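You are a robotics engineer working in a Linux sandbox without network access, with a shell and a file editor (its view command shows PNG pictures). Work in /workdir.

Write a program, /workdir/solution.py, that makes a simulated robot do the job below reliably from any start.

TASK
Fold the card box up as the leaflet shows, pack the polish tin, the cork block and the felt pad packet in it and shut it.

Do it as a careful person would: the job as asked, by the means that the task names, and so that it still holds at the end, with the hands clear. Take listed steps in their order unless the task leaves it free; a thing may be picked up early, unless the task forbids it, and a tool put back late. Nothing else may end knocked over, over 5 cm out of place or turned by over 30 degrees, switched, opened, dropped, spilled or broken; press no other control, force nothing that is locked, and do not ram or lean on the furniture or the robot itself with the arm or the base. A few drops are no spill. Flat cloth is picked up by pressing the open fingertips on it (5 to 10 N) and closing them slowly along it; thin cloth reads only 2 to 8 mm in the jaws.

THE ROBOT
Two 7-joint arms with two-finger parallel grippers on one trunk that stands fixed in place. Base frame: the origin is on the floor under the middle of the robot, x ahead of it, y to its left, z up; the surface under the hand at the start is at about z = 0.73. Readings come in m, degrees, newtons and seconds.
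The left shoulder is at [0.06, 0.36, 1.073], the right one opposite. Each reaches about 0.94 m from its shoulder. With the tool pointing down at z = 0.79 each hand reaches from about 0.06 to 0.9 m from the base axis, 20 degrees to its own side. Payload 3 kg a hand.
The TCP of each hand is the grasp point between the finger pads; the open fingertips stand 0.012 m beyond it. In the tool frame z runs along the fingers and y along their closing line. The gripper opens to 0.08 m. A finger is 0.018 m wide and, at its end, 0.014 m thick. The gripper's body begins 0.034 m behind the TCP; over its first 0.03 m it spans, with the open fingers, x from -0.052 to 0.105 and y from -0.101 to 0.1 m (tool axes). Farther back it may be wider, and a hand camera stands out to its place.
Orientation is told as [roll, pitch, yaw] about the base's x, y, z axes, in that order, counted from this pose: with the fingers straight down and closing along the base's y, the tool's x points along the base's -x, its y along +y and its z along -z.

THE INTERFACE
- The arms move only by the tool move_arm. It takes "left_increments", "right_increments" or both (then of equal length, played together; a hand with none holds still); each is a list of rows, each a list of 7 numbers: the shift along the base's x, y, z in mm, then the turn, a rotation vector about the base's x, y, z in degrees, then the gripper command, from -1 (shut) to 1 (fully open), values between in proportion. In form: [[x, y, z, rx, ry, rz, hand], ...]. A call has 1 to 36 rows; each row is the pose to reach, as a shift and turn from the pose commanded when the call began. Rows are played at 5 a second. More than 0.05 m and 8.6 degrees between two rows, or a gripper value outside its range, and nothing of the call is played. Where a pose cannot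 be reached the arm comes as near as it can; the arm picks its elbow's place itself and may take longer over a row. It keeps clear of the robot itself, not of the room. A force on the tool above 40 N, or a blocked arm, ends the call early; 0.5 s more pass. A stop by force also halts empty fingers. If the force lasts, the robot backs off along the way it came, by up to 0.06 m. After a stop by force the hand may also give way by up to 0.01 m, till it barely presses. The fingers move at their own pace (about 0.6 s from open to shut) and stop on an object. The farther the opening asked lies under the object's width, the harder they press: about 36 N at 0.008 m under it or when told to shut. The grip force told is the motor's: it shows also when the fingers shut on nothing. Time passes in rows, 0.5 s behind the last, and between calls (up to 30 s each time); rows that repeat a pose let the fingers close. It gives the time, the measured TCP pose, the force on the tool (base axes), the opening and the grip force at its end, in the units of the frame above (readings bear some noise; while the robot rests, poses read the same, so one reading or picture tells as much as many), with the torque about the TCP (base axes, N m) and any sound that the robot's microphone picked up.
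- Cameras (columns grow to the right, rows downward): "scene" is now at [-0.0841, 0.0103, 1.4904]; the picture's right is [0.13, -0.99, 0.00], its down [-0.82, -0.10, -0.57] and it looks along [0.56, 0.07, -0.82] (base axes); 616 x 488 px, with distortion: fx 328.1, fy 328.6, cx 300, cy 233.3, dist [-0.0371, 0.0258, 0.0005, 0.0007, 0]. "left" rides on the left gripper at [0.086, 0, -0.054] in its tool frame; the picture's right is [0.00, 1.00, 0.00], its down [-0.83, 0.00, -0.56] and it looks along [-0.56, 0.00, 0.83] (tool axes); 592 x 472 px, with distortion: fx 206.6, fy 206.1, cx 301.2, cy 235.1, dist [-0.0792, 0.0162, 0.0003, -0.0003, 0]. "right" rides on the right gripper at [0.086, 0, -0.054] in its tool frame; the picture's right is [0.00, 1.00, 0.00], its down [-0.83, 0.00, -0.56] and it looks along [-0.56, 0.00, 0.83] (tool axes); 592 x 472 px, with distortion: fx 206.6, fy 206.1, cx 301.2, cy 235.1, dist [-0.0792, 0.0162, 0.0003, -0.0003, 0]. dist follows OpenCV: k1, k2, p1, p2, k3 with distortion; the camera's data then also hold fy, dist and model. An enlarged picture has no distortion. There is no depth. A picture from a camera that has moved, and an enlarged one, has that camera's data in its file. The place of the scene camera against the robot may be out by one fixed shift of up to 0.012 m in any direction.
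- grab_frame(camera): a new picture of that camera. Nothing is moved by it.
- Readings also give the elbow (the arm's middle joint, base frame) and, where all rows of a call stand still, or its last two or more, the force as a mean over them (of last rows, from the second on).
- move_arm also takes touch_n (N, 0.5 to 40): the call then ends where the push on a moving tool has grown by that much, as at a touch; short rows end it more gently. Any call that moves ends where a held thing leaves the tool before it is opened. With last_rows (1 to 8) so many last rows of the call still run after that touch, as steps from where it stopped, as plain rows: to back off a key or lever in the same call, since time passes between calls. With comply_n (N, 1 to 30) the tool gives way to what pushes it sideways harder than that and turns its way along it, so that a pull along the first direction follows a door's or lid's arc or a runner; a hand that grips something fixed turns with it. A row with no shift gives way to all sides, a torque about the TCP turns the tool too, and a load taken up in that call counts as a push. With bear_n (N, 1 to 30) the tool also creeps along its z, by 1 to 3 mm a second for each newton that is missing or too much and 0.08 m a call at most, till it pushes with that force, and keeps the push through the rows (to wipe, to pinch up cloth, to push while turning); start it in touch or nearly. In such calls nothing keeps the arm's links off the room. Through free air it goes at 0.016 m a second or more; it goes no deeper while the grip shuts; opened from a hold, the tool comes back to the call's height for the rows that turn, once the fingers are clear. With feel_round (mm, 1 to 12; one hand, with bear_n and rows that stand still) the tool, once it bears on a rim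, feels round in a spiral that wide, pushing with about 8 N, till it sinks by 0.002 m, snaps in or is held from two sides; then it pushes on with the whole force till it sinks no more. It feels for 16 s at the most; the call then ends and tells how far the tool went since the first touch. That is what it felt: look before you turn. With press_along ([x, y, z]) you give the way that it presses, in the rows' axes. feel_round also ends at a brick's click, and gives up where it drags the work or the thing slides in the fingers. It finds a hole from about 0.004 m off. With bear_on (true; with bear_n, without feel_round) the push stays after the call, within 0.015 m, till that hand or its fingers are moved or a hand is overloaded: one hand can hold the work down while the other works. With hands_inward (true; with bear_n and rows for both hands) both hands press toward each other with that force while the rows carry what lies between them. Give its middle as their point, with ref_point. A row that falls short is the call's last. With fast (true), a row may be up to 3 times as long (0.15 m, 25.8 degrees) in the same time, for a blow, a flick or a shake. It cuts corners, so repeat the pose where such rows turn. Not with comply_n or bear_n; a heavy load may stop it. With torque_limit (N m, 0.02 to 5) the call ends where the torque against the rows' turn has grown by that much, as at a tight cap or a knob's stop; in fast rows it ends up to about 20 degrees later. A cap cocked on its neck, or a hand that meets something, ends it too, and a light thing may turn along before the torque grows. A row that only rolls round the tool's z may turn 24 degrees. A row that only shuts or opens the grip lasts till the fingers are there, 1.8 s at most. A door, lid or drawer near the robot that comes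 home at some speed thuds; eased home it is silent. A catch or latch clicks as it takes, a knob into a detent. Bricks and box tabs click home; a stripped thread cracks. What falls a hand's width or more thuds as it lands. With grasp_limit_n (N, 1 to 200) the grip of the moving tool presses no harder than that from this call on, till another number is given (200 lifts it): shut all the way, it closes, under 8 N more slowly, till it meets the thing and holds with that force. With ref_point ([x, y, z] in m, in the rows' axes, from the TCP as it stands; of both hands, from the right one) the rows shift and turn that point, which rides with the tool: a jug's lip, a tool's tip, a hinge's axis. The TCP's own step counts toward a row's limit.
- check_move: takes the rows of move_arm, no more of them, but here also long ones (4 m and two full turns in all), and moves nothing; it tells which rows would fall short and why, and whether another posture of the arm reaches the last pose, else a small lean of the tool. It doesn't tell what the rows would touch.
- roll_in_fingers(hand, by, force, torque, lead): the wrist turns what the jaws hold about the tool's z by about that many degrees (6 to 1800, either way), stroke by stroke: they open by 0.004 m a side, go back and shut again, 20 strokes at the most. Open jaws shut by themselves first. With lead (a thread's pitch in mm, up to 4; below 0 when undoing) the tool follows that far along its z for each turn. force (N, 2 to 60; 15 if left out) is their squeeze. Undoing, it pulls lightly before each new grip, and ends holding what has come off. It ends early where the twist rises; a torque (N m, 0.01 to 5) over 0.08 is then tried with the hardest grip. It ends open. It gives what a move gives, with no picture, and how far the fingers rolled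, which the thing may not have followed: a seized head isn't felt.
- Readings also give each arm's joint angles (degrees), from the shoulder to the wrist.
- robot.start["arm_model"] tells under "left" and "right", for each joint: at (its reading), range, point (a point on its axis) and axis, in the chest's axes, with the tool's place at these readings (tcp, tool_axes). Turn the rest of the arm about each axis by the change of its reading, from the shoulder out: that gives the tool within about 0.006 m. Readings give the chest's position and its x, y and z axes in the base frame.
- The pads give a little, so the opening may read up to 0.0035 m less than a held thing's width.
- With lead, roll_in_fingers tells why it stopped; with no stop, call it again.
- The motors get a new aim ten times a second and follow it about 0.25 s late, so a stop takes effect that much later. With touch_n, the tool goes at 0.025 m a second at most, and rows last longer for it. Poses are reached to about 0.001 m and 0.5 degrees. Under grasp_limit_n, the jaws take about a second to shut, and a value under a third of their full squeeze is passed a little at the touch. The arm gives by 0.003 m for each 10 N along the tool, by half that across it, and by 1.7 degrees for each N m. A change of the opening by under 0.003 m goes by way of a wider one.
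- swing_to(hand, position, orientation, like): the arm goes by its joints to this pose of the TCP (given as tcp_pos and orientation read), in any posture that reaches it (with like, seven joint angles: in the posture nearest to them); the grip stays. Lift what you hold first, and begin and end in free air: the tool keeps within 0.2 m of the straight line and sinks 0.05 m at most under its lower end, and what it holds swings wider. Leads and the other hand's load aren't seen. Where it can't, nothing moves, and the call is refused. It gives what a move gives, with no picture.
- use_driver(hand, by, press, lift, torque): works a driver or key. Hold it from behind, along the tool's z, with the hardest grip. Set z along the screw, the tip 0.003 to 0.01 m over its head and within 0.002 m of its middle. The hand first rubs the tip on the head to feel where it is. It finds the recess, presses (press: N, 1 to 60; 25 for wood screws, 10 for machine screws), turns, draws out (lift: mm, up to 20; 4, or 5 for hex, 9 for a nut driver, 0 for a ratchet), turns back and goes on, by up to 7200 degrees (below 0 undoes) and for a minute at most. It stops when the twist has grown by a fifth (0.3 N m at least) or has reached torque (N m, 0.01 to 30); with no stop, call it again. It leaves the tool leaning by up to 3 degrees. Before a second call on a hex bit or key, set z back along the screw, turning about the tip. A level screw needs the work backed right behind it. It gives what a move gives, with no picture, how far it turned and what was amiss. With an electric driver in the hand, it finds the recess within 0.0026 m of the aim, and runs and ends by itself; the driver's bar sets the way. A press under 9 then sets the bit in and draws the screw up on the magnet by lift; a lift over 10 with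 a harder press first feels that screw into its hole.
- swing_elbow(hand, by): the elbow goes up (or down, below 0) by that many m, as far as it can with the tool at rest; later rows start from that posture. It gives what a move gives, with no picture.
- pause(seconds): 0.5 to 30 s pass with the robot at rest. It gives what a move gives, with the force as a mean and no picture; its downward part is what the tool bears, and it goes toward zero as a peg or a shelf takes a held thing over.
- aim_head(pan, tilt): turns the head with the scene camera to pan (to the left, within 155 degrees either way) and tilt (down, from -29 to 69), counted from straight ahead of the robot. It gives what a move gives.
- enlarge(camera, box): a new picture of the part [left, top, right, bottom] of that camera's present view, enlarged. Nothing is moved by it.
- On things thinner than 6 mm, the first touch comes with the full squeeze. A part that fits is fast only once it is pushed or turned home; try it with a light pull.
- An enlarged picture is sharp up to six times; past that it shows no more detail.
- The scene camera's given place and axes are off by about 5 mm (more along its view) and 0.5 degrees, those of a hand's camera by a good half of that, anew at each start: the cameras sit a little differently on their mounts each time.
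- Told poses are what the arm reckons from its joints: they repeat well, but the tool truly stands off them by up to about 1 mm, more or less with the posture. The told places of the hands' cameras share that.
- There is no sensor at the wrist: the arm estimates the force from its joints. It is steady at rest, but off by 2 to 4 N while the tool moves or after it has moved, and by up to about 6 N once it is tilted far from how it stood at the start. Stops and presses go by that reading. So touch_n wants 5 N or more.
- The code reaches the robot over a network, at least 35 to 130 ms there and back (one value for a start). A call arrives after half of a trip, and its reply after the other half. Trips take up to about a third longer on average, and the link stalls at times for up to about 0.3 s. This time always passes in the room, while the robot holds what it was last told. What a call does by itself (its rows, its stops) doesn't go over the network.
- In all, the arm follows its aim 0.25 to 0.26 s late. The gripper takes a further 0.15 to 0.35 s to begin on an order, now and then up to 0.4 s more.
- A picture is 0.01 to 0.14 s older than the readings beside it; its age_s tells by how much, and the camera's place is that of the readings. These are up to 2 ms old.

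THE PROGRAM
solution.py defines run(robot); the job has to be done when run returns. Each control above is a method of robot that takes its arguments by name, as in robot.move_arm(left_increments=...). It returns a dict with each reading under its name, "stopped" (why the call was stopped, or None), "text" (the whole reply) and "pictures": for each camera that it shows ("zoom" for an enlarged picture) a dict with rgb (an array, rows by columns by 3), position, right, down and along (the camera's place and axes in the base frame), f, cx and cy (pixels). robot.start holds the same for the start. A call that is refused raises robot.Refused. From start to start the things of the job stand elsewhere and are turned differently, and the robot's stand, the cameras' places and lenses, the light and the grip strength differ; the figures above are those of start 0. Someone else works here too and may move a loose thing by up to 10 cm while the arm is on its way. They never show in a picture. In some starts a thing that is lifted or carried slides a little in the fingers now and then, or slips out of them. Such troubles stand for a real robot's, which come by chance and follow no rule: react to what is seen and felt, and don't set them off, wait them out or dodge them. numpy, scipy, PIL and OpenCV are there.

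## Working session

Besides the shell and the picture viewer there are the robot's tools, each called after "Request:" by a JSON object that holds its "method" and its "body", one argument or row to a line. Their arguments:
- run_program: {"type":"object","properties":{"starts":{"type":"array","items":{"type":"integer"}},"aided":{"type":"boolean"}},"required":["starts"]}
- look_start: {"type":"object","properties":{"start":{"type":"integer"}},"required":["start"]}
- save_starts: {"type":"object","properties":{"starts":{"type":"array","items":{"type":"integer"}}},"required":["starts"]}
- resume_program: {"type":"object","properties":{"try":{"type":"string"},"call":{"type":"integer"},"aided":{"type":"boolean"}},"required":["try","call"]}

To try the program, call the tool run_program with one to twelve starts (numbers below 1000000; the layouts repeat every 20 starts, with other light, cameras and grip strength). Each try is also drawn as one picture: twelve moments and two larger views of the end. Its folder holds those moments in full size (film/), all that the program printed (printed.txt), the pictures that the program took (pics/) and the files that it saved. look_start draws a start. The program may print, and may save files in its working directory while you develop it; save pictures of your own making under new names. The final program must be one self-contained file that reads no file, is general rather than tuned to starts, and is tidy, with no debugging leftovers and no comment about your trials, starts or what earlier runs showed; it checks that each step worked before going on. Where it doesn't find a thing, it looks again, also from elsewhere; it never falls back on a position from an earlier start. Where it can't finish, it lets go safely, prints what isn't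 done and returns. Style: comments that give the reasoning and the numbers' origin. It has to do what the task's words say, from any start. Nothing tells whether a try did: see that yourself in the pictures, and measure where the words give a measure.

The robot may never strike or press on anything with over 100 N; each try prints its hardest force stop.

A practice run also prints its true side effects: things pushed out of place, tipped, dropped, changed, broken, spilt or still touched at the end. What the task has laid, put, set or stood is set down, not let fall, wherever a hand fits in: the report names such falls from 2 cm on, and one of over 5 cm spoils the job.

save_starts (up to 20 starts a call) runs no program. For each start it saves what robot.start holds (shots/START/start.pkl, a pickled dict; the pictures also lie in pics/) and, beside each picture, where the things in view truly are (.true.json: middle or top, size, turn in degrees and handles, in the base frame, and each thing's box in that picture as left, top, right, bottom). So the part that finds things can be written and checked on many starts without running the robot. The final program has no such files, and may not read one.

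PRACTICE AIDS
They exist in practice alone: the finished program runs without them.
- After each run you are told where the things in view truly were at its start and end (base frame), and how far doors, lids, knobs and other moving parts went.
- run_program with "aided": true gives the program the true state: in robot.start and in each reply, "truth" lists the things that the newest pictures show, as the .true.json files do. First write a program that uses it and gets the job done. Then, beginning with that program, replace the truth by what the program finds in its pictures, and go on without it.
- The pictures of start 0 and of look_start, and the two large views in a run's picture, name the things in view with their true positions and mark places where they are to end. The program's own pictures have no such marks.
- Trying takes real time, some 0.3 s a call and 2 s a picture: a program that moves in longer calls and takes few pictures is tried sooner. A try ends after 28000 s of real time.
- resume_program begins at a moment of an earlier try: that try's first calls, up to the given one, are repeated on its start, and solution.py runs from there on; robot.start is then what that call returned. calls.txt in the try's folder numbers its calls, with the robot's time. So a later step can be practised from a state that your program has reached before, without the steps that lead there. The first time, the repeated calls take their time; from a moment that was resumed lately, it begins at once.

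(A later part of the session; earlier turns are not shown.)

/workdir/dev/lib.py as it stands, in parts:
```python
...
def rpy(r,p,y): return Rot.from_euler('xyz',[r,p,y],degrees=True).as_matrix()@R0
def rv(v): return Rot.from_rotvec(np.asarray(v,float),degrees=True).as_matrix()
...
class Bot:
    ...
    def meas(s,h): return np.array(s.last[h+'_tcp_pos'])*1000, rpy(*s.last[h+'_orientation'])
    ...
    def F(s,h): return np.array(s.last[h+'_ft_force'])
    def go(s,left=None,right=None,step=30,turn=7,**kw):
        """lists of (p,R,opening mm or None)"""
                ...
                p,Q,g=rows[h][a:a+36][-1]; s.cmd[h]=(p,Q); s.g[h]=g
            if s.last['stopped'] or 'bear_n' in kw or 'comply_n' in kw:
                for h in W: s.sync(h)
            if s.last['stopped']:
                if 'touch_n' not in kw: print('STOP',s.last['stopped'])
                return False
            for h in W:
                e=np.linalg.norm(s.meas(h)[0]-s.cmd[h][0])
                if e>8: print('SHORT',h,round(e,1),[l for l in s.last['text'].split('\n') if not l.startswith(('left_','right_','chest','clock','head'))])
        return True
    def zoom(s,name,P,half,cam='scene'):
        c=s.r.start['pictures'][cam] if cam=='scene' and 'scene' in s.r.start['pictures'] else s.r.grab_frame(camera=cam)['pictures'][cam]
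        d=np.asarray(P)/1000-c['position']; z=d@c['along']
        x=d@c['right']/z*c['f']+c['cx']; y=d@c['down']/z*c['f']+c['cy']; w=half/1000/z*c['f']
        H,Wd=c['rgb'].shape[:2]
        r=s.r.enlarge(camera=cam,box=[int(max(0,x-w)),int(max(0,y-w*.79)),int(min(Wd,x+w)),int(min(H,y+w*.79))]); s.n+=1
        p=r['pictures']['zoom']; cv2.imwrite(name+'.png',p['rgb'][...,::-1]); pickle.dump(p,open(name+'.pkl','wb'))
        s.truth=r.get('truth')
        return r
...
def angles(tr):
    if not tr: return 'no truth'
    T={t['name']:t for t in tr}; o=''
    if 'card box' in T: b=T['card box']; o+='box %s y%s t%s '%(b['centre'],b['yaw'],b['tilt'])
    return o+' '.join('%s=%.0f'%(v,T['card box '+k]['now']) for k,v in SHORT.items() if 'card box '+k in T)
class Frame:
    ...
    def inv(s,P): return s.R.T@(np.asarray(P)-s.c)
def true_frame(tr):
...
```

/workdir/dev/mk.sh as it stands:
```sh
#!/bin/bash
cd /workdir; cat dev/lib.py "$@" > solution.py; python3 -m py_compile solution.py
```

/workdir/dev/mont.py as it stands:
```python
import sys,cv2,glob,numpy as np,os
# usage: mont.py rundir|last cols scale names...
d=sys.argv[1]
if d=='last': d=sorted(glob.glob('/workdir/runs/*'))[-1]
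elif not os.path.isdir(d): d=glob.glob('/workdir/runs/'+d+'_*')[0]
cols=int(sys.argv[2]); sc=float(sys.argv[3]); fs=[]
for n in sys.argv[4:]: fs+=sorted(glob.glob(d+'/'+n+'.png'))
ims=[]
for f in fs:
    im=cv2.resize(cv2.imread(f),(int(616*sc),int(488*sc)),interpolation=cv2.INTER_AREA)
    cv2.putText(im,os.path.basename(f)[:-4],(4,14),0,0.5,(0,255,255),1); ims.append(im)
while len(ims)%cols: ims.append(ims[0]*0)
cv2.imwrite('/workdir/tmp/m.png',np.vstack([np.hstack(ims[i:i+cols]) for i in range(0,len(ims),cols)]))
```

View /workdir/tmp/m.png

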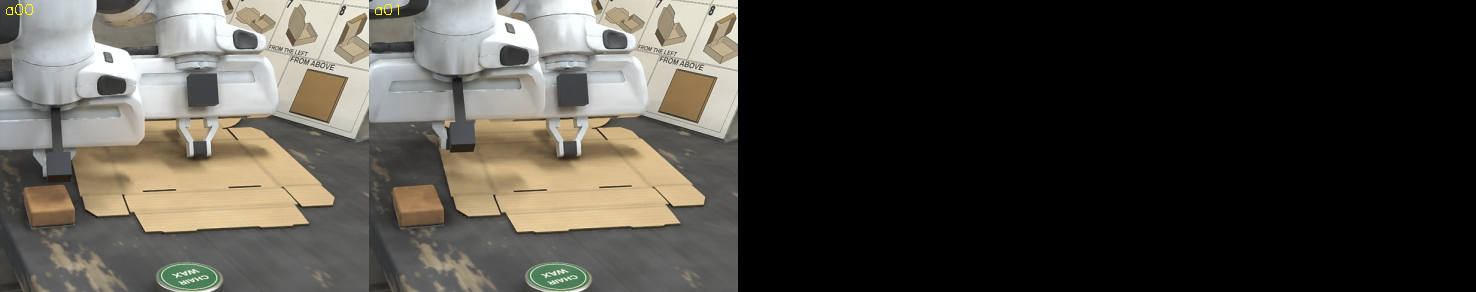

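```bash
cd /workdir; cat > dev/e2.py <<'EOF'
def run(robot):
    b=Bot(robot); f=true_frame(robot.start['truth']); print(f.c,f.yaw)
    RL=f.R@rv([-22,0,0])@rpy(0,0,-90); RR=f.R@rv([18,0,0])@rpy(0,0,90)
    def tip(R,P,x=0,y=0): return P-R@np.array([x,y,12.3])
    def ang(): 
        T={t['name']:t for t in b.last['truth']}; return T['card box']['centre'],T['card box']['yaw'],T['card box']['tilt'],T.get('card box left side',{}).get('now')
    b.go(left=[(tip(RL,f.p(15,20,120),9),RL,80),(tip(RL,f.p(15,20,10),9),RL,80)],right=[(tip(RR,f.p(-160,-15,120),9),RR,0),(tip(RR,f.p(-160,-15,8),9),RR,0)])
    b.go(right=[(tip(RR,f.p(-160,-15,-5),9),RR,0)],step=1,touch_n=6); z0=(b.meas('right')[0]-tip(RR,f.p(-160,-15,0),9))[2]; print('R',z0,b.F('right'))
    b.go(left=[(tip(RL,f.p(15,20,-7),9),RL,80)],step=2); print('L',b.meas('left')[0]-tip(RL,f.p(15,20,0),9),b.F('left'))
    def arc(th,r): 
        t=np.radians(th); return (tip(RR,f.p(-86.5-r*np.cos(t)-14,-15,z0+0.2+r*np.sin(t)*(1 if th<30 else 1-0.35*min(1,(th-30)/60))),9),RR,0)
    b.go(right=[arc(0,56)]); b.zoom('a00',f.p(0,0,30),220); print(angles(b.truth))
    for r in (48,46,44,43,42,41,40):
        b.go(right=[arc(0,r)]*3,step=2); print(r,f.inv(b.meas('right')[0]),b.F('right'),b.F('left'),ang())
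        if b.F('right')[0]<-10: break
    k=1
    for a,c in [(0,3),(3,6),(6,10),(10,15),(15,20),(20,30),(30,40),(40,60)]:
        b.go(right=[arc(t,r) for t in np.linspace(a,c,3)]+[arc(c,r)]*2); print(c,f.inv(b.meas('right')[0]),b.F('right'),b.F('left'),ang())
    b.zoom('a%02d'%k,f.p(0,0,30),220); k+=1
    if ang()[3]<20: return
    for c in (60,90,110,130):
        b.go(right=[arc(t,r) for t in np.linspace(60,c,6)]); print(c,b.F('right'),ang())
        b.zoom('a%02d'%k,f.p(0,0,30),220); k+=1
        p=arc(60,r)
        b.go(right=[p,(p[0]+f.R@[-35,0,0],RR,0)],step=10); print('  rel',b.F('right'),ang())
        b.last=robot.pause(seconds=3); print('  3s',ang())
    b.last=robot.pause(seconds=10); print('  13s',ang())
    b.zoom('a%02d'%k,f.p(0,0,30),220); k+=1
EOF
dev/mk.sh dev/e2.py
```

```text
(no output)
```

Request:
{"method": "run_program", "body": {
  "starts": [8],
  "aided": true
}}

```text
start 8: the program ran to its end; ended at 32 s after 21 calls; force stops 0; side effects: care box is still touched; picture: runs/006_start8/film.png
truly, at the start (base frame, m): card box middle [0.583, -0.083, 0.731], turned -11.0 degrees; polish tin middle [0.458, -0.388, 0.74], turned -171.0 degrees; card box inside top [0.584, -0.081, 0.733], turned -11.0 degrees; cork block middle [0.392, -0.18, 0.739], turned 84.0 degrees; felt pad packet middle [0.63, 0.411, 0.74], turned -66.0 degrees; card box lid middle [0.626, 0.139, 0.731], turned to 0.0 degrees (shut 90.0, open 0.0); card box lid flap middle [0.645, 0.244, 0.731], turned to 0.0 degrees (shut 90.0, open 0.0); card box left lid wing middle [0.527, 0.161, 0.731], turned to 0.0 degrees (shut 90.0, open 0.0); card box right lid wing middle [0.725, 0.124, 0.731], turned to 0.0 degrees (shut 90.0, open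 0.0); card box back wall middle [0.605, 0.031, 0.731], turned to 0.0 degrees (shut 90.0, open 0.0); card box left back ear middle [0.496, 0.051, 0.731], turned to 0.0 degrees (shut 90.0, open 0.0); leaflet middle [0.86, 0.164, 0.863], turned -73.0 degrees; card box right back ear middle [0.713, 0.01, 0.731], turned to 0.0 degrees (shut 90.0, open 0.0); card box inner wall middle [0.552, -0.25, 0.731], turned to 0.0 degrees (shut 90.0, open 0.0); card box wall top middle [0.557, -0.224, 0.731], turned to 0.0 degrees (shut 90.0, open 0.0); card box right front ear middle [0.67, -0.219, 0.732], turned to -0.0 degrees (shut 90.0, open 0.0)
truly, at the end (base frame, m): card box middle [0.587, -0.084, 0.731], turned -10.0 degrees; polish tin middle [0.458, -0.388, 0.74], turned -171.0 degrees; card box inside top [0.587, -0.082, 0.733], turned -10.0 degrees; cork block middle [0.392, -0.18, 0.739], turned 84.0 degrees; felt pad packet middle [0.63, 0.411, 0.74], turned -66.0 degrees; card box left side middle [0.478, -0.064, 0.733], turned to 3.6 degrees (shut 90.0, open 0.0); card box right side middle [0.696, -0.104, 0.732], turned to 0.1 degrees (shut 90.0, open 0.0); card box back wall middle [0.608, 0.03, 0.731], turned to 0.1 degrees (shut 90.0, open 0.0); card box left front ear middle [0.457, -0.179, 0.733], turned to 0.0 degrees (shut 90.0, open 0.0); card box left back ear middle [0.499, 0.049, 0.733], turned to 0.1 degrees (shut 90.0, open 0.0); card box front wall middle [0.566, -0.198, 0.732], turned to 0.0 degrees (shut 90.0, open 0.0); card box right back ear middle [0.716, 0.01, 0.732], turned to 0.1 degrees (shut 90.0, open 0.0); card box wall top middle [0.561, -0.225, 0.732], turned to 0.0 degrees (shut 90.0, open 0.0); card box right front ear middle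 [0.674, -0.219, 0.732], turned to -0.0 degrees (shut 90.0, open 0.0); card box inner wall middle [0.556, -0.251, 0.732], turned to 0.0 degrees (shut 90.0, open 0.0); card box lid middle [0.627, 0.139, 0.732], turned to -0.0 degrees (shut 90.0, open 0.0)
truly, parts that move: card box lid turns from 90 (shut) to 0 (open) degrees: 0 at the start, 0 to 0 on the way, -0 at the end; card box lid flap turns from 90 (shut) to 0 (open) degrees: 0 at the start, 0 to 0 on the way, 0 at the end; card box left lid wing turns from 90 (shut) to 0 (open) degrees: 0 at the start, 0 to 0 on the way, 0 at the end; card box right lid wing turns from 90 (shut) to 0 (open) degrees: 0 at the start, 0 to 0 on the way, 0 at the end; card box back wall turns from 90 (shut) to 0 (open) degrees: 0 at the start, 0 to 0.1 on the way, 0.1 at the end; card box left back ear turns from 90 (shut) to 0 (open) degrees: 0 at the start, 0 to 0.1 on the way, 0.1 at the end; card box right back ear turns from 90 (shut) to 0 (open) degrees: 0 at the start, 0 to 0.1 on the way, 0.1 at the end; card box inner wall turns from 90 (shut) to 0 (open) degrees: 0 at the start, 0 to 0 on the way, 0 at the end
[583. -83. 730.] -10.878604766482539
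R 0.02085190019511174 [-2.6 -1.4 -0.2]
SHORT left 9.6 ["left joints allow a turn about the tool's z of: [170.0, -220.0]"]
L [0.  0.3 2.6] [-7.6  3.2 19.7]
box [0.584, -0.083, 0.731] y-11.0 t0 Rs=0 Ls=0 Rfe=-0 Lfe=0 Rbe=0 Lbe=0 fw=-0 wt=-0 iw=-0 bw=0 lid=-0
48 [-148.7  -10.5   14.8] [-0.3 -0.7 -0.6] [-6.6  3.  19.9] ([0.584, -0.083, 0.731], -11.0, 0, 0.0)
46 [-146.8  -10.4   15.1] [-1.8 -0.2  0.4] [-6.6  2.7 19.3] ([0.584, -0.083, 0.731], -11.0, 0, 0.0)
44 [-145.7  -10.1   15.1] [-4.6 -1.3  0.5] [-6.5  2.8 18.7] ([0.584, -0.083, 0.731], -11.0, 0, 0.1)
43 [-145.5  -10.1   15.1] [-7.  -0.7  3.1] [-5.3  2.5 20.4] ([0.584, -0.083, 0.731], -11.0, 0, 0.0)
42 [-144.6  -10.3   15.2] [-7.1 -0.6  1. ] [-4.   2.8 19.7] ([0.585, -0.083, 0.731], -11.0, 0, 0.1)
41 [-144.3  -10.3   15.1] [-8.6 -0.3  3.7] [-3.8  2.6 19.3] ([0.585, -0.083, 0.731], -11.0, 0, -0.0)
40 [-143.3  -10.3   15. ] [-10.3  -1.1   2.4] [-2.7  2.  18.3] ([0.586, -0.084, 0.731], -10.0, 0, 0.0)
3 [-143.   -10.3   16.2] [-8.9  0.5 -0.4] [-2.3  2.2 18.9] ([0.586, -0.084, 0.731], -10.0, 0, 1.2)
6 [-142.9  -10.6   17.6] [-9.  -0.6 -1.7] [-1.6  2.2 18.9] ([0.586, -0.084, 0.731], -10.0, 0, 3.0)
10 [-142.3  -10.3   20.2] [-8.  -0.8 -2.8] [-1.6  2.1 18.9] ([0.586, -0.084, 0.731], -10.0, 0, 6.2)
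15 [-141.9  -10.2   23.6] [-7.4 -0.5 -4. ] [-1.1  2.4 18.7] ([0.586, -0.084, 0.731], -10.0, 0, 10.1)
20 [-140.9  -10.3   26.4] [-8.3  0.7 -4.5] [-1.1  1.8 18.2] ([0.587, -0.084, 0.731], -10.0, 0, 13.6)
30 [-134.9   -9.9   35.2] [-2.4  1.5 -1.4] [-0.5  1.3 18. ] ([0.587, -0.084, 0.731], -10.0, 0, 3.6)
40 [-131.2  -10.7   38.9] [-1.5  1.1 -1.7] [-0.3  1.5 18.3] ([0.587, -0.084, 0.731], -10.0, 0, 3.6)
60 [-120.4  -10.1   43.2] [-1.6  2.2 -0.6] [-0.8  1.6 17.8] ([0.587, -0.084, 0.731], -10.0, 0, 3.6)
```

```bash
cd /workdir; python3 dev/mont.py last 4 0.6 'a0[0-7]'
```

```text
(no output)
```

View /workdir/tmp/m.png

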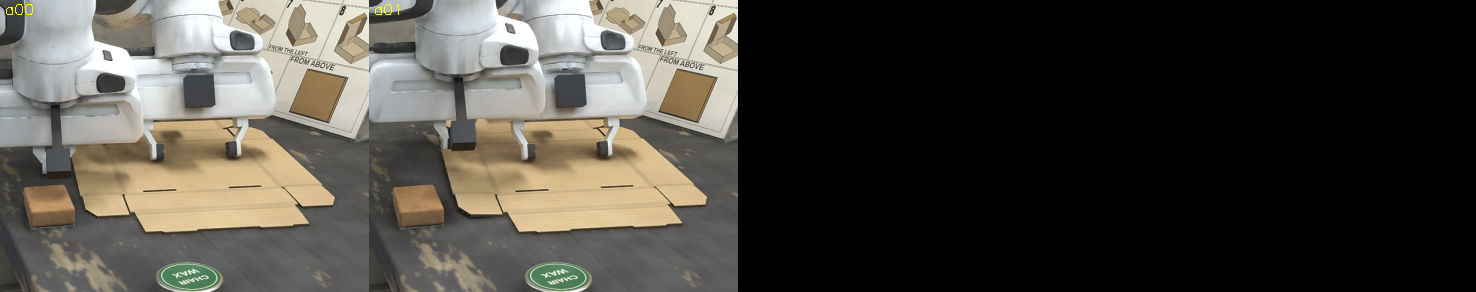

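```bash
cd /workdir; sed -i "s/if e>8: print('SHORT'/if e>12: print('SHORT'/" dev/lib.py; cat > dev/e2.py <<'EOF'
def run(robot):
    b=Bot(robot); f=true_frame(robot.start['truth']); print(f.c,f.yaw)
    RL=f.R@rv([-22,0,0])@rpy(0,0,-90); RR=f.R@rv([18,0,0])@rpy(0,0,90)
    def tip(R,P,x=0,y=0): return P-R@np.array([x,y,12.3])
    def ang(): 
        T={t['name']:t for t in b.last['truth']}; return T['card box']['centre'],T['card box']['yaw'],T['card box']['tilt'],T.get('card box left side',{}).get('now')
    b.go(left=[(tip(RL,f.p(15,20,120),9),RL,80),(tip(RL,f.p(15,20,10),9),RL,80)],right=[(tip(RR,f.p(-160,-15,120),9),RR,0),(tip(RR,f.p(-160,-15,8),9),RR,0)])
    z0=0
    b.go(left=[(tip(RL,f.p(15,20,-8),9),RL,80)],step=2); print('L',b.meas('left')[0]-tip(RL,f.p(15,20,0),9),b.F('left'))
    def at(x,z): return (tip(RR,f.p(-86.5-x-14,-15,z0+z),9),RR,0)
    b.go(right=[at(56,0.3)]); b.zoom('a00',f.p(0,0,30),220); print(angles(b.truth))
    for k in range(3):
        b.go(right=[at(56,0),at(44,0),at(41,0),at(39,0)],step=4); print(f.inv(b.meas('right')[0]),b.F('right'),b.F('left'),ang())
        b.go(right=[at(38,5),at(36,10),at(33,15),at(29,20),at(24,24),at(18,27)],step=6); print(f.inv(b.meas('right')[0]),b.F('right'),b.F('left'),ang())
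        if ang()[3]>30: break
        b.go(right=[at(60,27),at(60,3)])
    k=1
    b.zoom('a%02d'%k,f.p(0,0,30),220); k+=1
    if ang()[3]<20: return
    for x,z in ((18,27),(5,32),(-8,32),(-20,30),(-32,25),(-40,17)):
        b.go(right=[at(18,27),at(x,z)]+[at(x,z)]*2,step=5); print(x,b.F('right'),ang())
        if x in(-8,-32,-40): b.zoom('a%02d'%k,f.p(0,0,30),220); k+=1
        b.go(right=[at(18,27),at(55,27)],step=10); print('  rel',b.F('right'),ang())
        b.last=robot.pause(seconds=2); print('  2s',ang())
        b.go(right=[at(55,15)])
    b.last=robot.pause(seconds=10); print('  13s',ang())
    b.zoom('a%02d'%k,f.p(0,0,30),220); k+=1
EOF
dev/mk.sh dev/e2.py
```

```text
(no output)
```

Request:
{"method": "run_program", "body": {
  "starts": [8],
  "aided": true
}}

```text
start 8: the program ran to its end; ended at 25 s after 14 calls; force stops 1, the hardest at 40 N; side effects: care box is still touched; picture: runs/007_start8/film.png
truly, at the start (base frame, m): card box middle [0.583, -0.083, 0.731], turned -11.0 degrees; polish tin middle [0.458, -0.388, 0.74], turned -171.0 degrees; card box inside top [0.584, -0.081, 0.733], turned -11.0 degrees; cork block middle [0.392, -0.18, 0.739], turned 84.0 degrees; felt pad packet middle [0.63, 0.411, 0.74], turned -66.0 degrees; card box lid middle [0.626, 0.139, 0.731], turned to 0.0 degrees (shut 90.0, open 0.0); card box lid flap middle [0.645, 0.244, 0.731], turned to 0.0 degrees (shut 90.0, open 0.0); card box left lid wing middle [0.527, 0.161, 0.731], turned to 0.0 degrees (shut 90.0, open 0.0); card box right lid wing middle [0.725, 0.124, 0.731], turned to 0.0 degrees (shut 90.0, open 0.0); card box back wall middle [0.605, 0.031, 0.731], turned to 0.0 degrees (shut 90.0, open 0.0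); card box left back ear middle [0.496, 0.051, 0.731], turned to 0.0 degrees (shut 90.0, open 0.0); leaflet middle [0.86, 0.164, 0.863], turned -73.0 degrees; card box right back ear middle [0.713, 0.01, 0.731], turned to 0.0 degrees (shut 90.0, open 0.0); card box inner wall middle [0.552, -0.25, 0.731], turned to 0.0 degrees (shut 90.0, open 0.0); card box wall top middle [0.557, -0.224, 0.731], turned to 0.0 degrees (shut 90.0, open 0.0); card box right front ear middle [0.67, -0.219, 0.732], turned to -0.0 degrees (shut 90.0, open 0.0)
truly, at the end (base frame, m): card box middle [0.595, -0.084, 0.731], turned -9.0 degrees; polish tin middle [0.458, -0.388, 0.74], turned -171.0 degrees; card box inside top [0.595, -0.082, 0.733], turned -9.0 degrees; cork block middle [0.392, -0.18, 0.739], turned 84.0 degrees; felt pad packet middle [0.63, 0.411, 0.74], turned -66.0 degrees; card box left side middle [0.486, -0.067, 0.735], turned to 8.8 degrees (shut 90.0, open 0.0); card box back wall middle [0.613, 0.03, 0.731], turned to 0.0 degrees (shut 90.0, open 0.0); card box right side middle [0.704, -0.102, 0.732], turned to 0.1 degrees (shut 90.0, open 0.0); card box left front ear middle [0.467, -0.183, 0.735], turned to 0.0 degrees (shut 90.0, open 0.0); card box front wall middle [0.576, -0.198, 0.731], turned to 0.0 degrees (shut 90.0, open 0.0); card box left back ear middle [0.504, 0.047, 0.735], turned to 0.1 degrees (shut 90.0, open 0.0); card box right back ear middle [0.722, 0.012, 0.732], turned to 0.1 degrees (shut 90.0, open 0.0); card box wall top middle [0.572, -0.225, 0.732], turned to -0.0 degrees (shut 90.0, open 0.0); card box right front ear middle [0.685, -0.218, 0.732], turned to -0.0 degrees (shut 90.0, open 0.0); card box inner wall middle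 [0.567, -0.252, 0.731], turned to -0.0 degrees (shut 90.0, open 0.0); card box lid middle [0.631, 0.139, 0.731], turned to -0.0 degrees (shut 90.0, open 0.0)
truly, parts that move: card box lid turns from 90 (shut) to 0 (open) degrees: 0 at the start, -0.1 to 0 on the way, -0 at the end; card box lid flap turns from 90 (shut) to 0 (open) degrees: 0 at the start, 0 to 0 on the way, 0 at the end; card box left lid wing turns from 90 (shut) to 0 (open) degrees: 0 at the start, 0 to 0 on the way, 0 at the end; card box right lid wing turns from 90 (shut) to 0 (open) degrees: 0 at the start, 0 to 0 on the way, 0 at the end; card box back wall turns from 90 (shut) to 0 (open) degrees: 0 at the start, 0 to 0.1 on the way, 0 at the end; card box left back ear turns from 90 (shut) to 0 (open) degrees: 0 at the start, 0 to 0.1 on the way, 0.1 at the end; card box right back ear turns from 90 (shut) to 0 (open) degrees: 0 at the start, 0 to 0.1 on the way, 0.1 at the end; card box inner wall turns from 90 (shut) to 0 (open) degrees: 0 at the start, 0 to 0 on the way, -0 at the end
[583. -83. 730.] -10.878604766482539
L [0.1 0.3 2.7] [-6.6  3.2 22.6]
box [0.584, -0.083, 0.731] y-11.0 t0 Rs=0 Ls=0 Rfe=-0 Lfe=0 Rbe=0 Lbe=0 fw=-0 wt=-0 iw=-0 bw=0 lid=-0
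[-143.2  -10.7   14.4] [-9.9  0.1  1.7] [-2.1  1.1 19.7] ([0.586, -0.083, 0.731], -10.0, 0, 0.0)
[-118.5  -10.1   41.2] [-0.9 -0.2  0.5] [ 4.2 -0.9 17.8] ([0.591, -0.083, 0.731], -10.0, 0, 6.3)
STOP stopped in row 6 (right hand): the force on the tool passed its limit at 40 N (the readings are from after the stop); the commanded pose is now the measured one
[-146.   -10.6   14.5] [-2.1 -0.9  1.6] [-0.8 -1.8  3. ] ([0.591, -0.083, 0.731], -10.0, 0, 6.3)
[-118.5  -10.4   41.6] [-0.4  1.2  0.3] [-0.9  0.5  1.6] ([0.594, -0.084, 0.731], -9.0, 0, 8.8)
[-139.4  -10.6   14.7] [-2.9  1.  -0.2] [-1.5  1.7  2.2] ([0.594, -0.084, 0.731], -9.0, 0, 8.8)
[-118.3  -10.1   41.6] [-2.2  0.8 -0.5] [-0.7  0.5  1.9] ([0.594, -0.084, 0.731], -9.0, 0, 8.8)
```

```bash
cd /workdir; python3 dev/mont.py last 3 0.6 'a0[0-7]'
```

```text
(no output)
```

View /workdir/tmp/m.png

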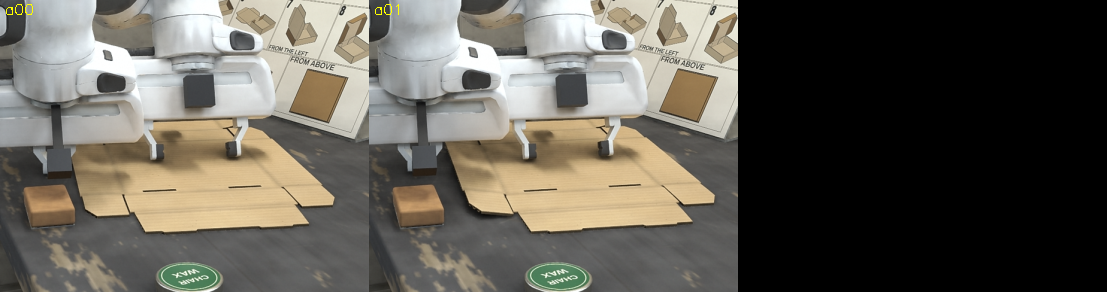

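```bash
cd /workdir; python3 - <<'EOF'
s=open('dev/e2.py').read()
a=s.index("    for k in range(3):"); c=s.index("    k=1\n")
s=s[:a]+'''    b.go(right=[at(44,0.5),at(41,0.5),at(39,0.5)],step=4); print(f.inv(b.meas('right')[0]),b.F('right'),b.F('left'),ang())
    b.go(right=[at(38,5),at(37,10),at(35,15),at(33,19)],step=6); print(f.inv(b.meas('right')[0]),b.F('right'),b.F('left'),ang())
    b.go(right=[at(55,19),at(55,1.5)]); print(f.inv(b.meas('right')[0]),b.F('right'),b.F('left'),ang())
    b.go(right=[at(40,1.5),at(36,1.5)],step=4); print(f.inv(b.meas('right')[0]),b.F('right'),b.F('left'),ang())
    for x,z in ((34,8),(31,14),(27,19),(23,23),(18,25)):
        b.go(right=[at(x,z)]*3,step=6); print(f.inv(b.meas('right')[0]),b.F('right'),b.F('left'),ang())
'''+s[c:]
s=s.replace("(-40,17)","(-44,17)")
open('dev/e2.py','w').write(s)
EOF
dev/mk.sh dev/e2.py
```

```text
(no output)
```

Request:
{"method": "run_program", "body": {
  "starts": [8],
  "aided": true
}}

```text
start 8: the program ran to its end; ended at 85 s after 42 calls; force stops 1, the hardest at 42 N; side effects: care box is still touched; picture: runs/008_start8/film.png
truly, at the start (base frame, m): card box middle [0.583, -0.083, 0.731], turned -11.0 degrees; polish tin middle [0.458, -0.388, 0.74], turned -171.0 degrees; card box inside top [0.584, -0.081, 0.733], turned -11.0 degrees; cork block middle [0.392, -0.18, 0.739], turned 84.0 degrees; felt pad packet middle [0.63, 0.411, 0.74], turned -66.0 degrees; card box lid middle [0.626, 0.139, 0.731], turned to 0.0 degrees (shut 90.0, open 0.0); card box lid flap middle [0.645, 0.244, 0.731], turned to 0.0 degrees (shut 90.0, open 0.0); card box left lid wing middle [0.527, 0.161, 0.731], turned to 0.0 degrees (shut 90.0, open 0.0); card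 box right lid wing middle [0.725, 0.124, 0.731], turned to 0.0 degrees (shut 90.0, open 0.0); card box back wall middle [0.605, 0.031, 0.731], turned to 0.0 degrees (shut 90.0, open 0.0); card box left back ear middle [0.496, 0.051, 0.731], turned to 0.0 degrees (shut 90.0, open 0.0); leaflet middle [0.86, 0.164, 0.863], turned -73.0 degrees; card box right back ear middle [0.713, 0.01, 0.731], turned to 0.0 degrees (shut 90.0, open 0.0); card box inner wall middle [0.552, -0.25, 0.731], turned to 0.0 degrees (shut 90.0, open 0.0); card box wall top middle [0.557, -0.224, 0.731], turned to 0.0 degrees (shut 90.0, open 0.0); card box right front ear middle [0.67, -0.219, 0.732], turned to -0.0 degrees (shut 90.0, open 0.0)
truly, at the end (base frame, m): card box middle [0.6, -0.082, 0.731], turned -8.0 degrees; polish tin middle [0.458, -0.388, 0.74], turned -171.0 degrees; card box inside top [0.6, -0.081, 0.733], turned -8.0 degrees; cork block middle [0.392, -0.18, 0.739], turned 84.0 degrees; felt pad packet middle [0.63, 0.411, 0.74], turned -66.0 degrees; card box left side middle [0.491, -0.067, 0.738], turned to 14.6 degrees (shut 90.0, open 0.0); card box right side middle [0.709, -0.098, 0.732], turned to 0.1 degrees (shut 90.0, open 0.0); card box back wall middle [0.616, 0.032, 0.731], turned to 0.0 degrees (shut 90.0, open 0.0); card box left front ear middle [0.474, -0.183, 0.738], turned to -0.0 degrees (shut 90.0, open 0.0); card box front wall middle [0.583, -0.197, 0.732], turned to 0.0 degrees (shut 90.0, open 0.0); card box left back ear middle [0.507, 0.047, 0.738], turned to 0.1 degrees (shut 90.0, open 0.0); card box right back ear middle [0.725, 0.016, 0.732], turned to 0.1 degrees (shut 90.0, open 0.0); card box wall top middle [0.579, -0.224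, 0.732], turned to 0.0 degrees (shut 90.0, open 0.0); card box right front ear middle [0.692, -0.214, 0.732], turned to -0.0 degrees (shut 90.0, open 0.0); card box inner wall middle [0.576, -0.251, 0.732], turned to 0.0 degrees (shut 90.0, open 0.0); card box lid middle [0.632, 0.142, 0.732], turned to -0.0 degrees (shut 90.0, open 0.0)
truly, parts that move: card box lid turns from 90 (shut) to 0 (open) degrees: 0 at the start, -0.1 to 0 on the way, -0 at the end; card box lid flap turns from 90 (shut) to 0 (open) degrees: 0 at the start, 0 to 0 on the way, 0 at the end; card box left lid wing turns from 90 (shut) to 0 (open) degrees: 0 at the start, 0 to 0 on the way, 0 at the end; card box right lid wing turns from 90 (shut) to 0 (open) degrees: 0 at the start, 0 to 0 on the way, 0 at the end; card box back wall turns from 90 (shut) to 0 (open) degrees: 0 at the start, 0 to 0.1 on the way, 0 at the end; card box left back ear turns from 90 (shut) to 0 (open) degrees: 0 at the start, 0 to 0.1 on the way, 0.1 at the end; card box right back ear turns from 90 (shut) to 0 (open) degrees: 0 at the start, 0 to 0.1 on the way, 0.1 at the end; card box inner wall turns from 90 (shut) to 0 (open) degrees: 0 at the start, 0 to 0 on the way, 0 at the end
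[583. -83. 730.] -10.878604766482539
L [0.3 0.1 2.7] [-7.   3.1 22.4]
box [0.584, -0.083, 0.731] y-11.0 t0 Rs=0 Ls=0 Rfe=-0 Lfe=0 Rbe=0 Lbe=0 fw=-0 wt=-0 iw=-0 bw=0 lid=-0
[-143.1  -10.5   14.7] [-9.2 -0.2  0.7] [-2.4  1.5 20.6] ([0.586, -0.084, 0.731], -10.0, 0, 0.0)
[-137.6  -10.8   31.3] [-7.3  0.2 -3.5] [ 1.7 -0.1 19.4] ([0.588, -0.084, 0.731], -10.0, 0, 19.6)
[-155.4  -10.1   16.1] [-0.9  0.3  2. ] [ 1.3  0.2 21.7] ([0.588, -0.084, 0.731], -10.0, 0, 3.3)
[-141.   -10.3   15.4] [-12.8  -0.2   2.3] [ 1.7 -0.3 19.7] ([0.588, -0.084, 0.731], -10.0, 0, 2.4)
[-139.5  -10.1   20.9] [-12.8   0.3   1.2] [ 1.7  0.  18.9] ([0.588, -0.084, 0.731], -10.0, 0, 8.9)
[-137.6  -10.1   26.8] [-13.9   0.    0.1] [ 3.5  0.3 19.1] ([0.589, -0.084, 0.731], -10.0, 0, 16.2)
[-133.4  -10.1   32.2] [-13.8   1.1   0. ] [ 4.6 -0.7 17.8] ([0.59, -0.084, 0.731], -10.0, 0, 23.4)
[-130.5  -10.    36.2] [-15.    1.8   1.9] [ 5.1 -0.3 17.1] ([0.59, -0.084, 0.731], -10.0, 0, 28.9)
[-126.5  -10.1   39.4] [-17.9   0.5   5.4] [ 8.   0.4 16.5] ([0.592, -0.084, 0.731], -10.0, 0, 33.7)
18 [-16.4   0.1   4.4] ([0.592, -0.083, 0.731], -10.0, 0, 37.3)
  rel [-0.5 -0.2  1.1] ([0.591, -0.083, 0.731], -10.0, 0, 14.6)
  2s ([0.591, -0.083, 0.731], -10.0, 0, 14.6)
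5 [-2.1 -0.3 -2.5] ([0.591, -0.083, 0.731], -10.0, 0, 14.6)
  rel [0.4 1.  0.5] ([0.591, -0.083, 0.731], -10.0, 0, 14.6)
  2s ([0.591, -0.083, 0.731], -10.0, 0, 14.6)
-8 [-4.9  1.3  0.6] ([0.591, -0.083, 0.731], -10.0, 0, 14.6)
  rel [0.3 1.7 0.8] ([0.591, -0.083, 0.731], -10.0, 0, 14.6)
  2s ([0.591, -0.083, 0.731], -10.0, 0, 14.6)
-20 [-23.3   3.2   0.9] ([0.594, -0.083, 0.731], -9.0, 0, 14.6)
  rel [-2.3  0.4  1.5] ([0.592, -0.083, 0.731], -10.0, 0, 14.6)
  2s ([0.592, -0.083, 0.731], -10.0, 0, 14.6)
SHORT right 14.1 ["right joints allow a turn about the tool's z of: [0.0, -40.0]"]
-32 [-34.9   3.6   2.6] ([0.597, -0.082, 0.731], -9.0, 0, 14.6)
  rel [-0.9 -0.6  1.5] ([0.592, -0.083, 0.731], -9.0, 0, 14.6)
  2s ([0.592, -0.083, 0.731], -9.0, 0, 14.6)
STOP stopped in row 20 (right hand): the force on the tool passed its limit at 42 N (the readings are from after the stop) (hand on the other arm); the commanded pose is now the measured one
-44 [-2.5 -0.4  0.2] ([0.6, -0.082, 0.731], -8.0, 0, 14.6)
  rel [ 2.2 -0.1 -0.6] ([0.6, -0.082, 0.731], -8.0, 0, 14.6)
  2s ([0.6, -0.082, 0.731], -8.0, 0, 14.6)
  13s ([0.6, -0.082, 0.731], -8.0, 0, 14.6)
```

```bash
cd /workdir; python3 dev/mont.py last 3 0.6 'a0[0-7]'
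```

```text
(no output)
```

View /workdir/tmp/m.png

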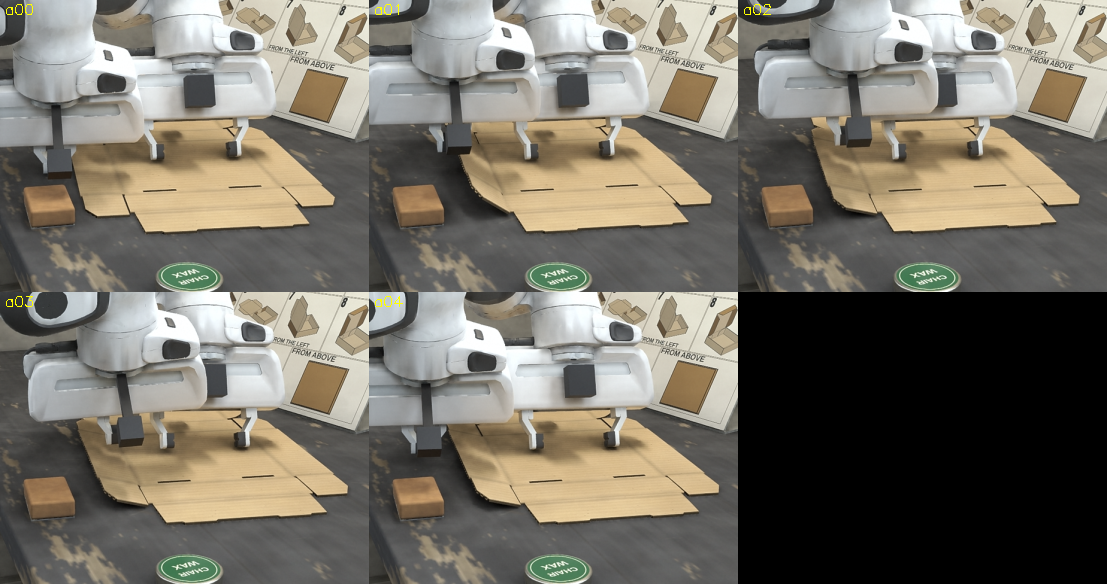

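```bash
cd /workdir
cat > tmp/top.py <<'EOF'
import pickle,numpy as np,cv2,json
ims=[]
for i in range(20):
    d=pickle.load(open(f'shots/{i}/start.pkl','rb'))
    xx,yy=np.meshgrid(np.arange(1.15,0.1,-0.003),np.arange(0.72,-0.62,-0.003),indexing='ij')
    P=np.stack([xx,yy,xx*0+0.73],-1); out=np.zeros(P.shape,np.uint8); best=np.full(xx.shape,9.)
    for c in ('scene','left','right'):
        p=d['pictures'][c]; q=P-p['position']; z=q@p['along']; a=q@p['right']/z; b=q@p['down']/z
        r2=a*a+b*b; k=1+p['dist'][0]*r2+p['dist'][1]*r2*r2
        x=(a*k*p['f']+p['cx']).astype('f4'); y=(b*k*p['fy']+p['cy']).astype('f4')
        H,W=p['rgb'].shape[:2]
        m=(z>0)&(x>0)&(x<W-1)&(y>0)&(y<(H-1 if c=='scene' else 290))
        sc=np.full(xx.shape,5.) if c=='scene' else r2
        m&=sc<best; out[m]=cv2.remap(p['rgb'],x,y,cv2.INTER_LINEAR)[m]; best[m]=sc[m]
    cv2.putText(out,str(i),(5,20),0,0.7,(255,255,0),2); ims.append(out[...,::-1])
cv2.imwrite('tmp/m.png',np.vstack([np.hstack(ims[k:k+4]) for k in range(0,20,4)]))
EOF
python3 tmp/top.py
```

```text
(no output)
```

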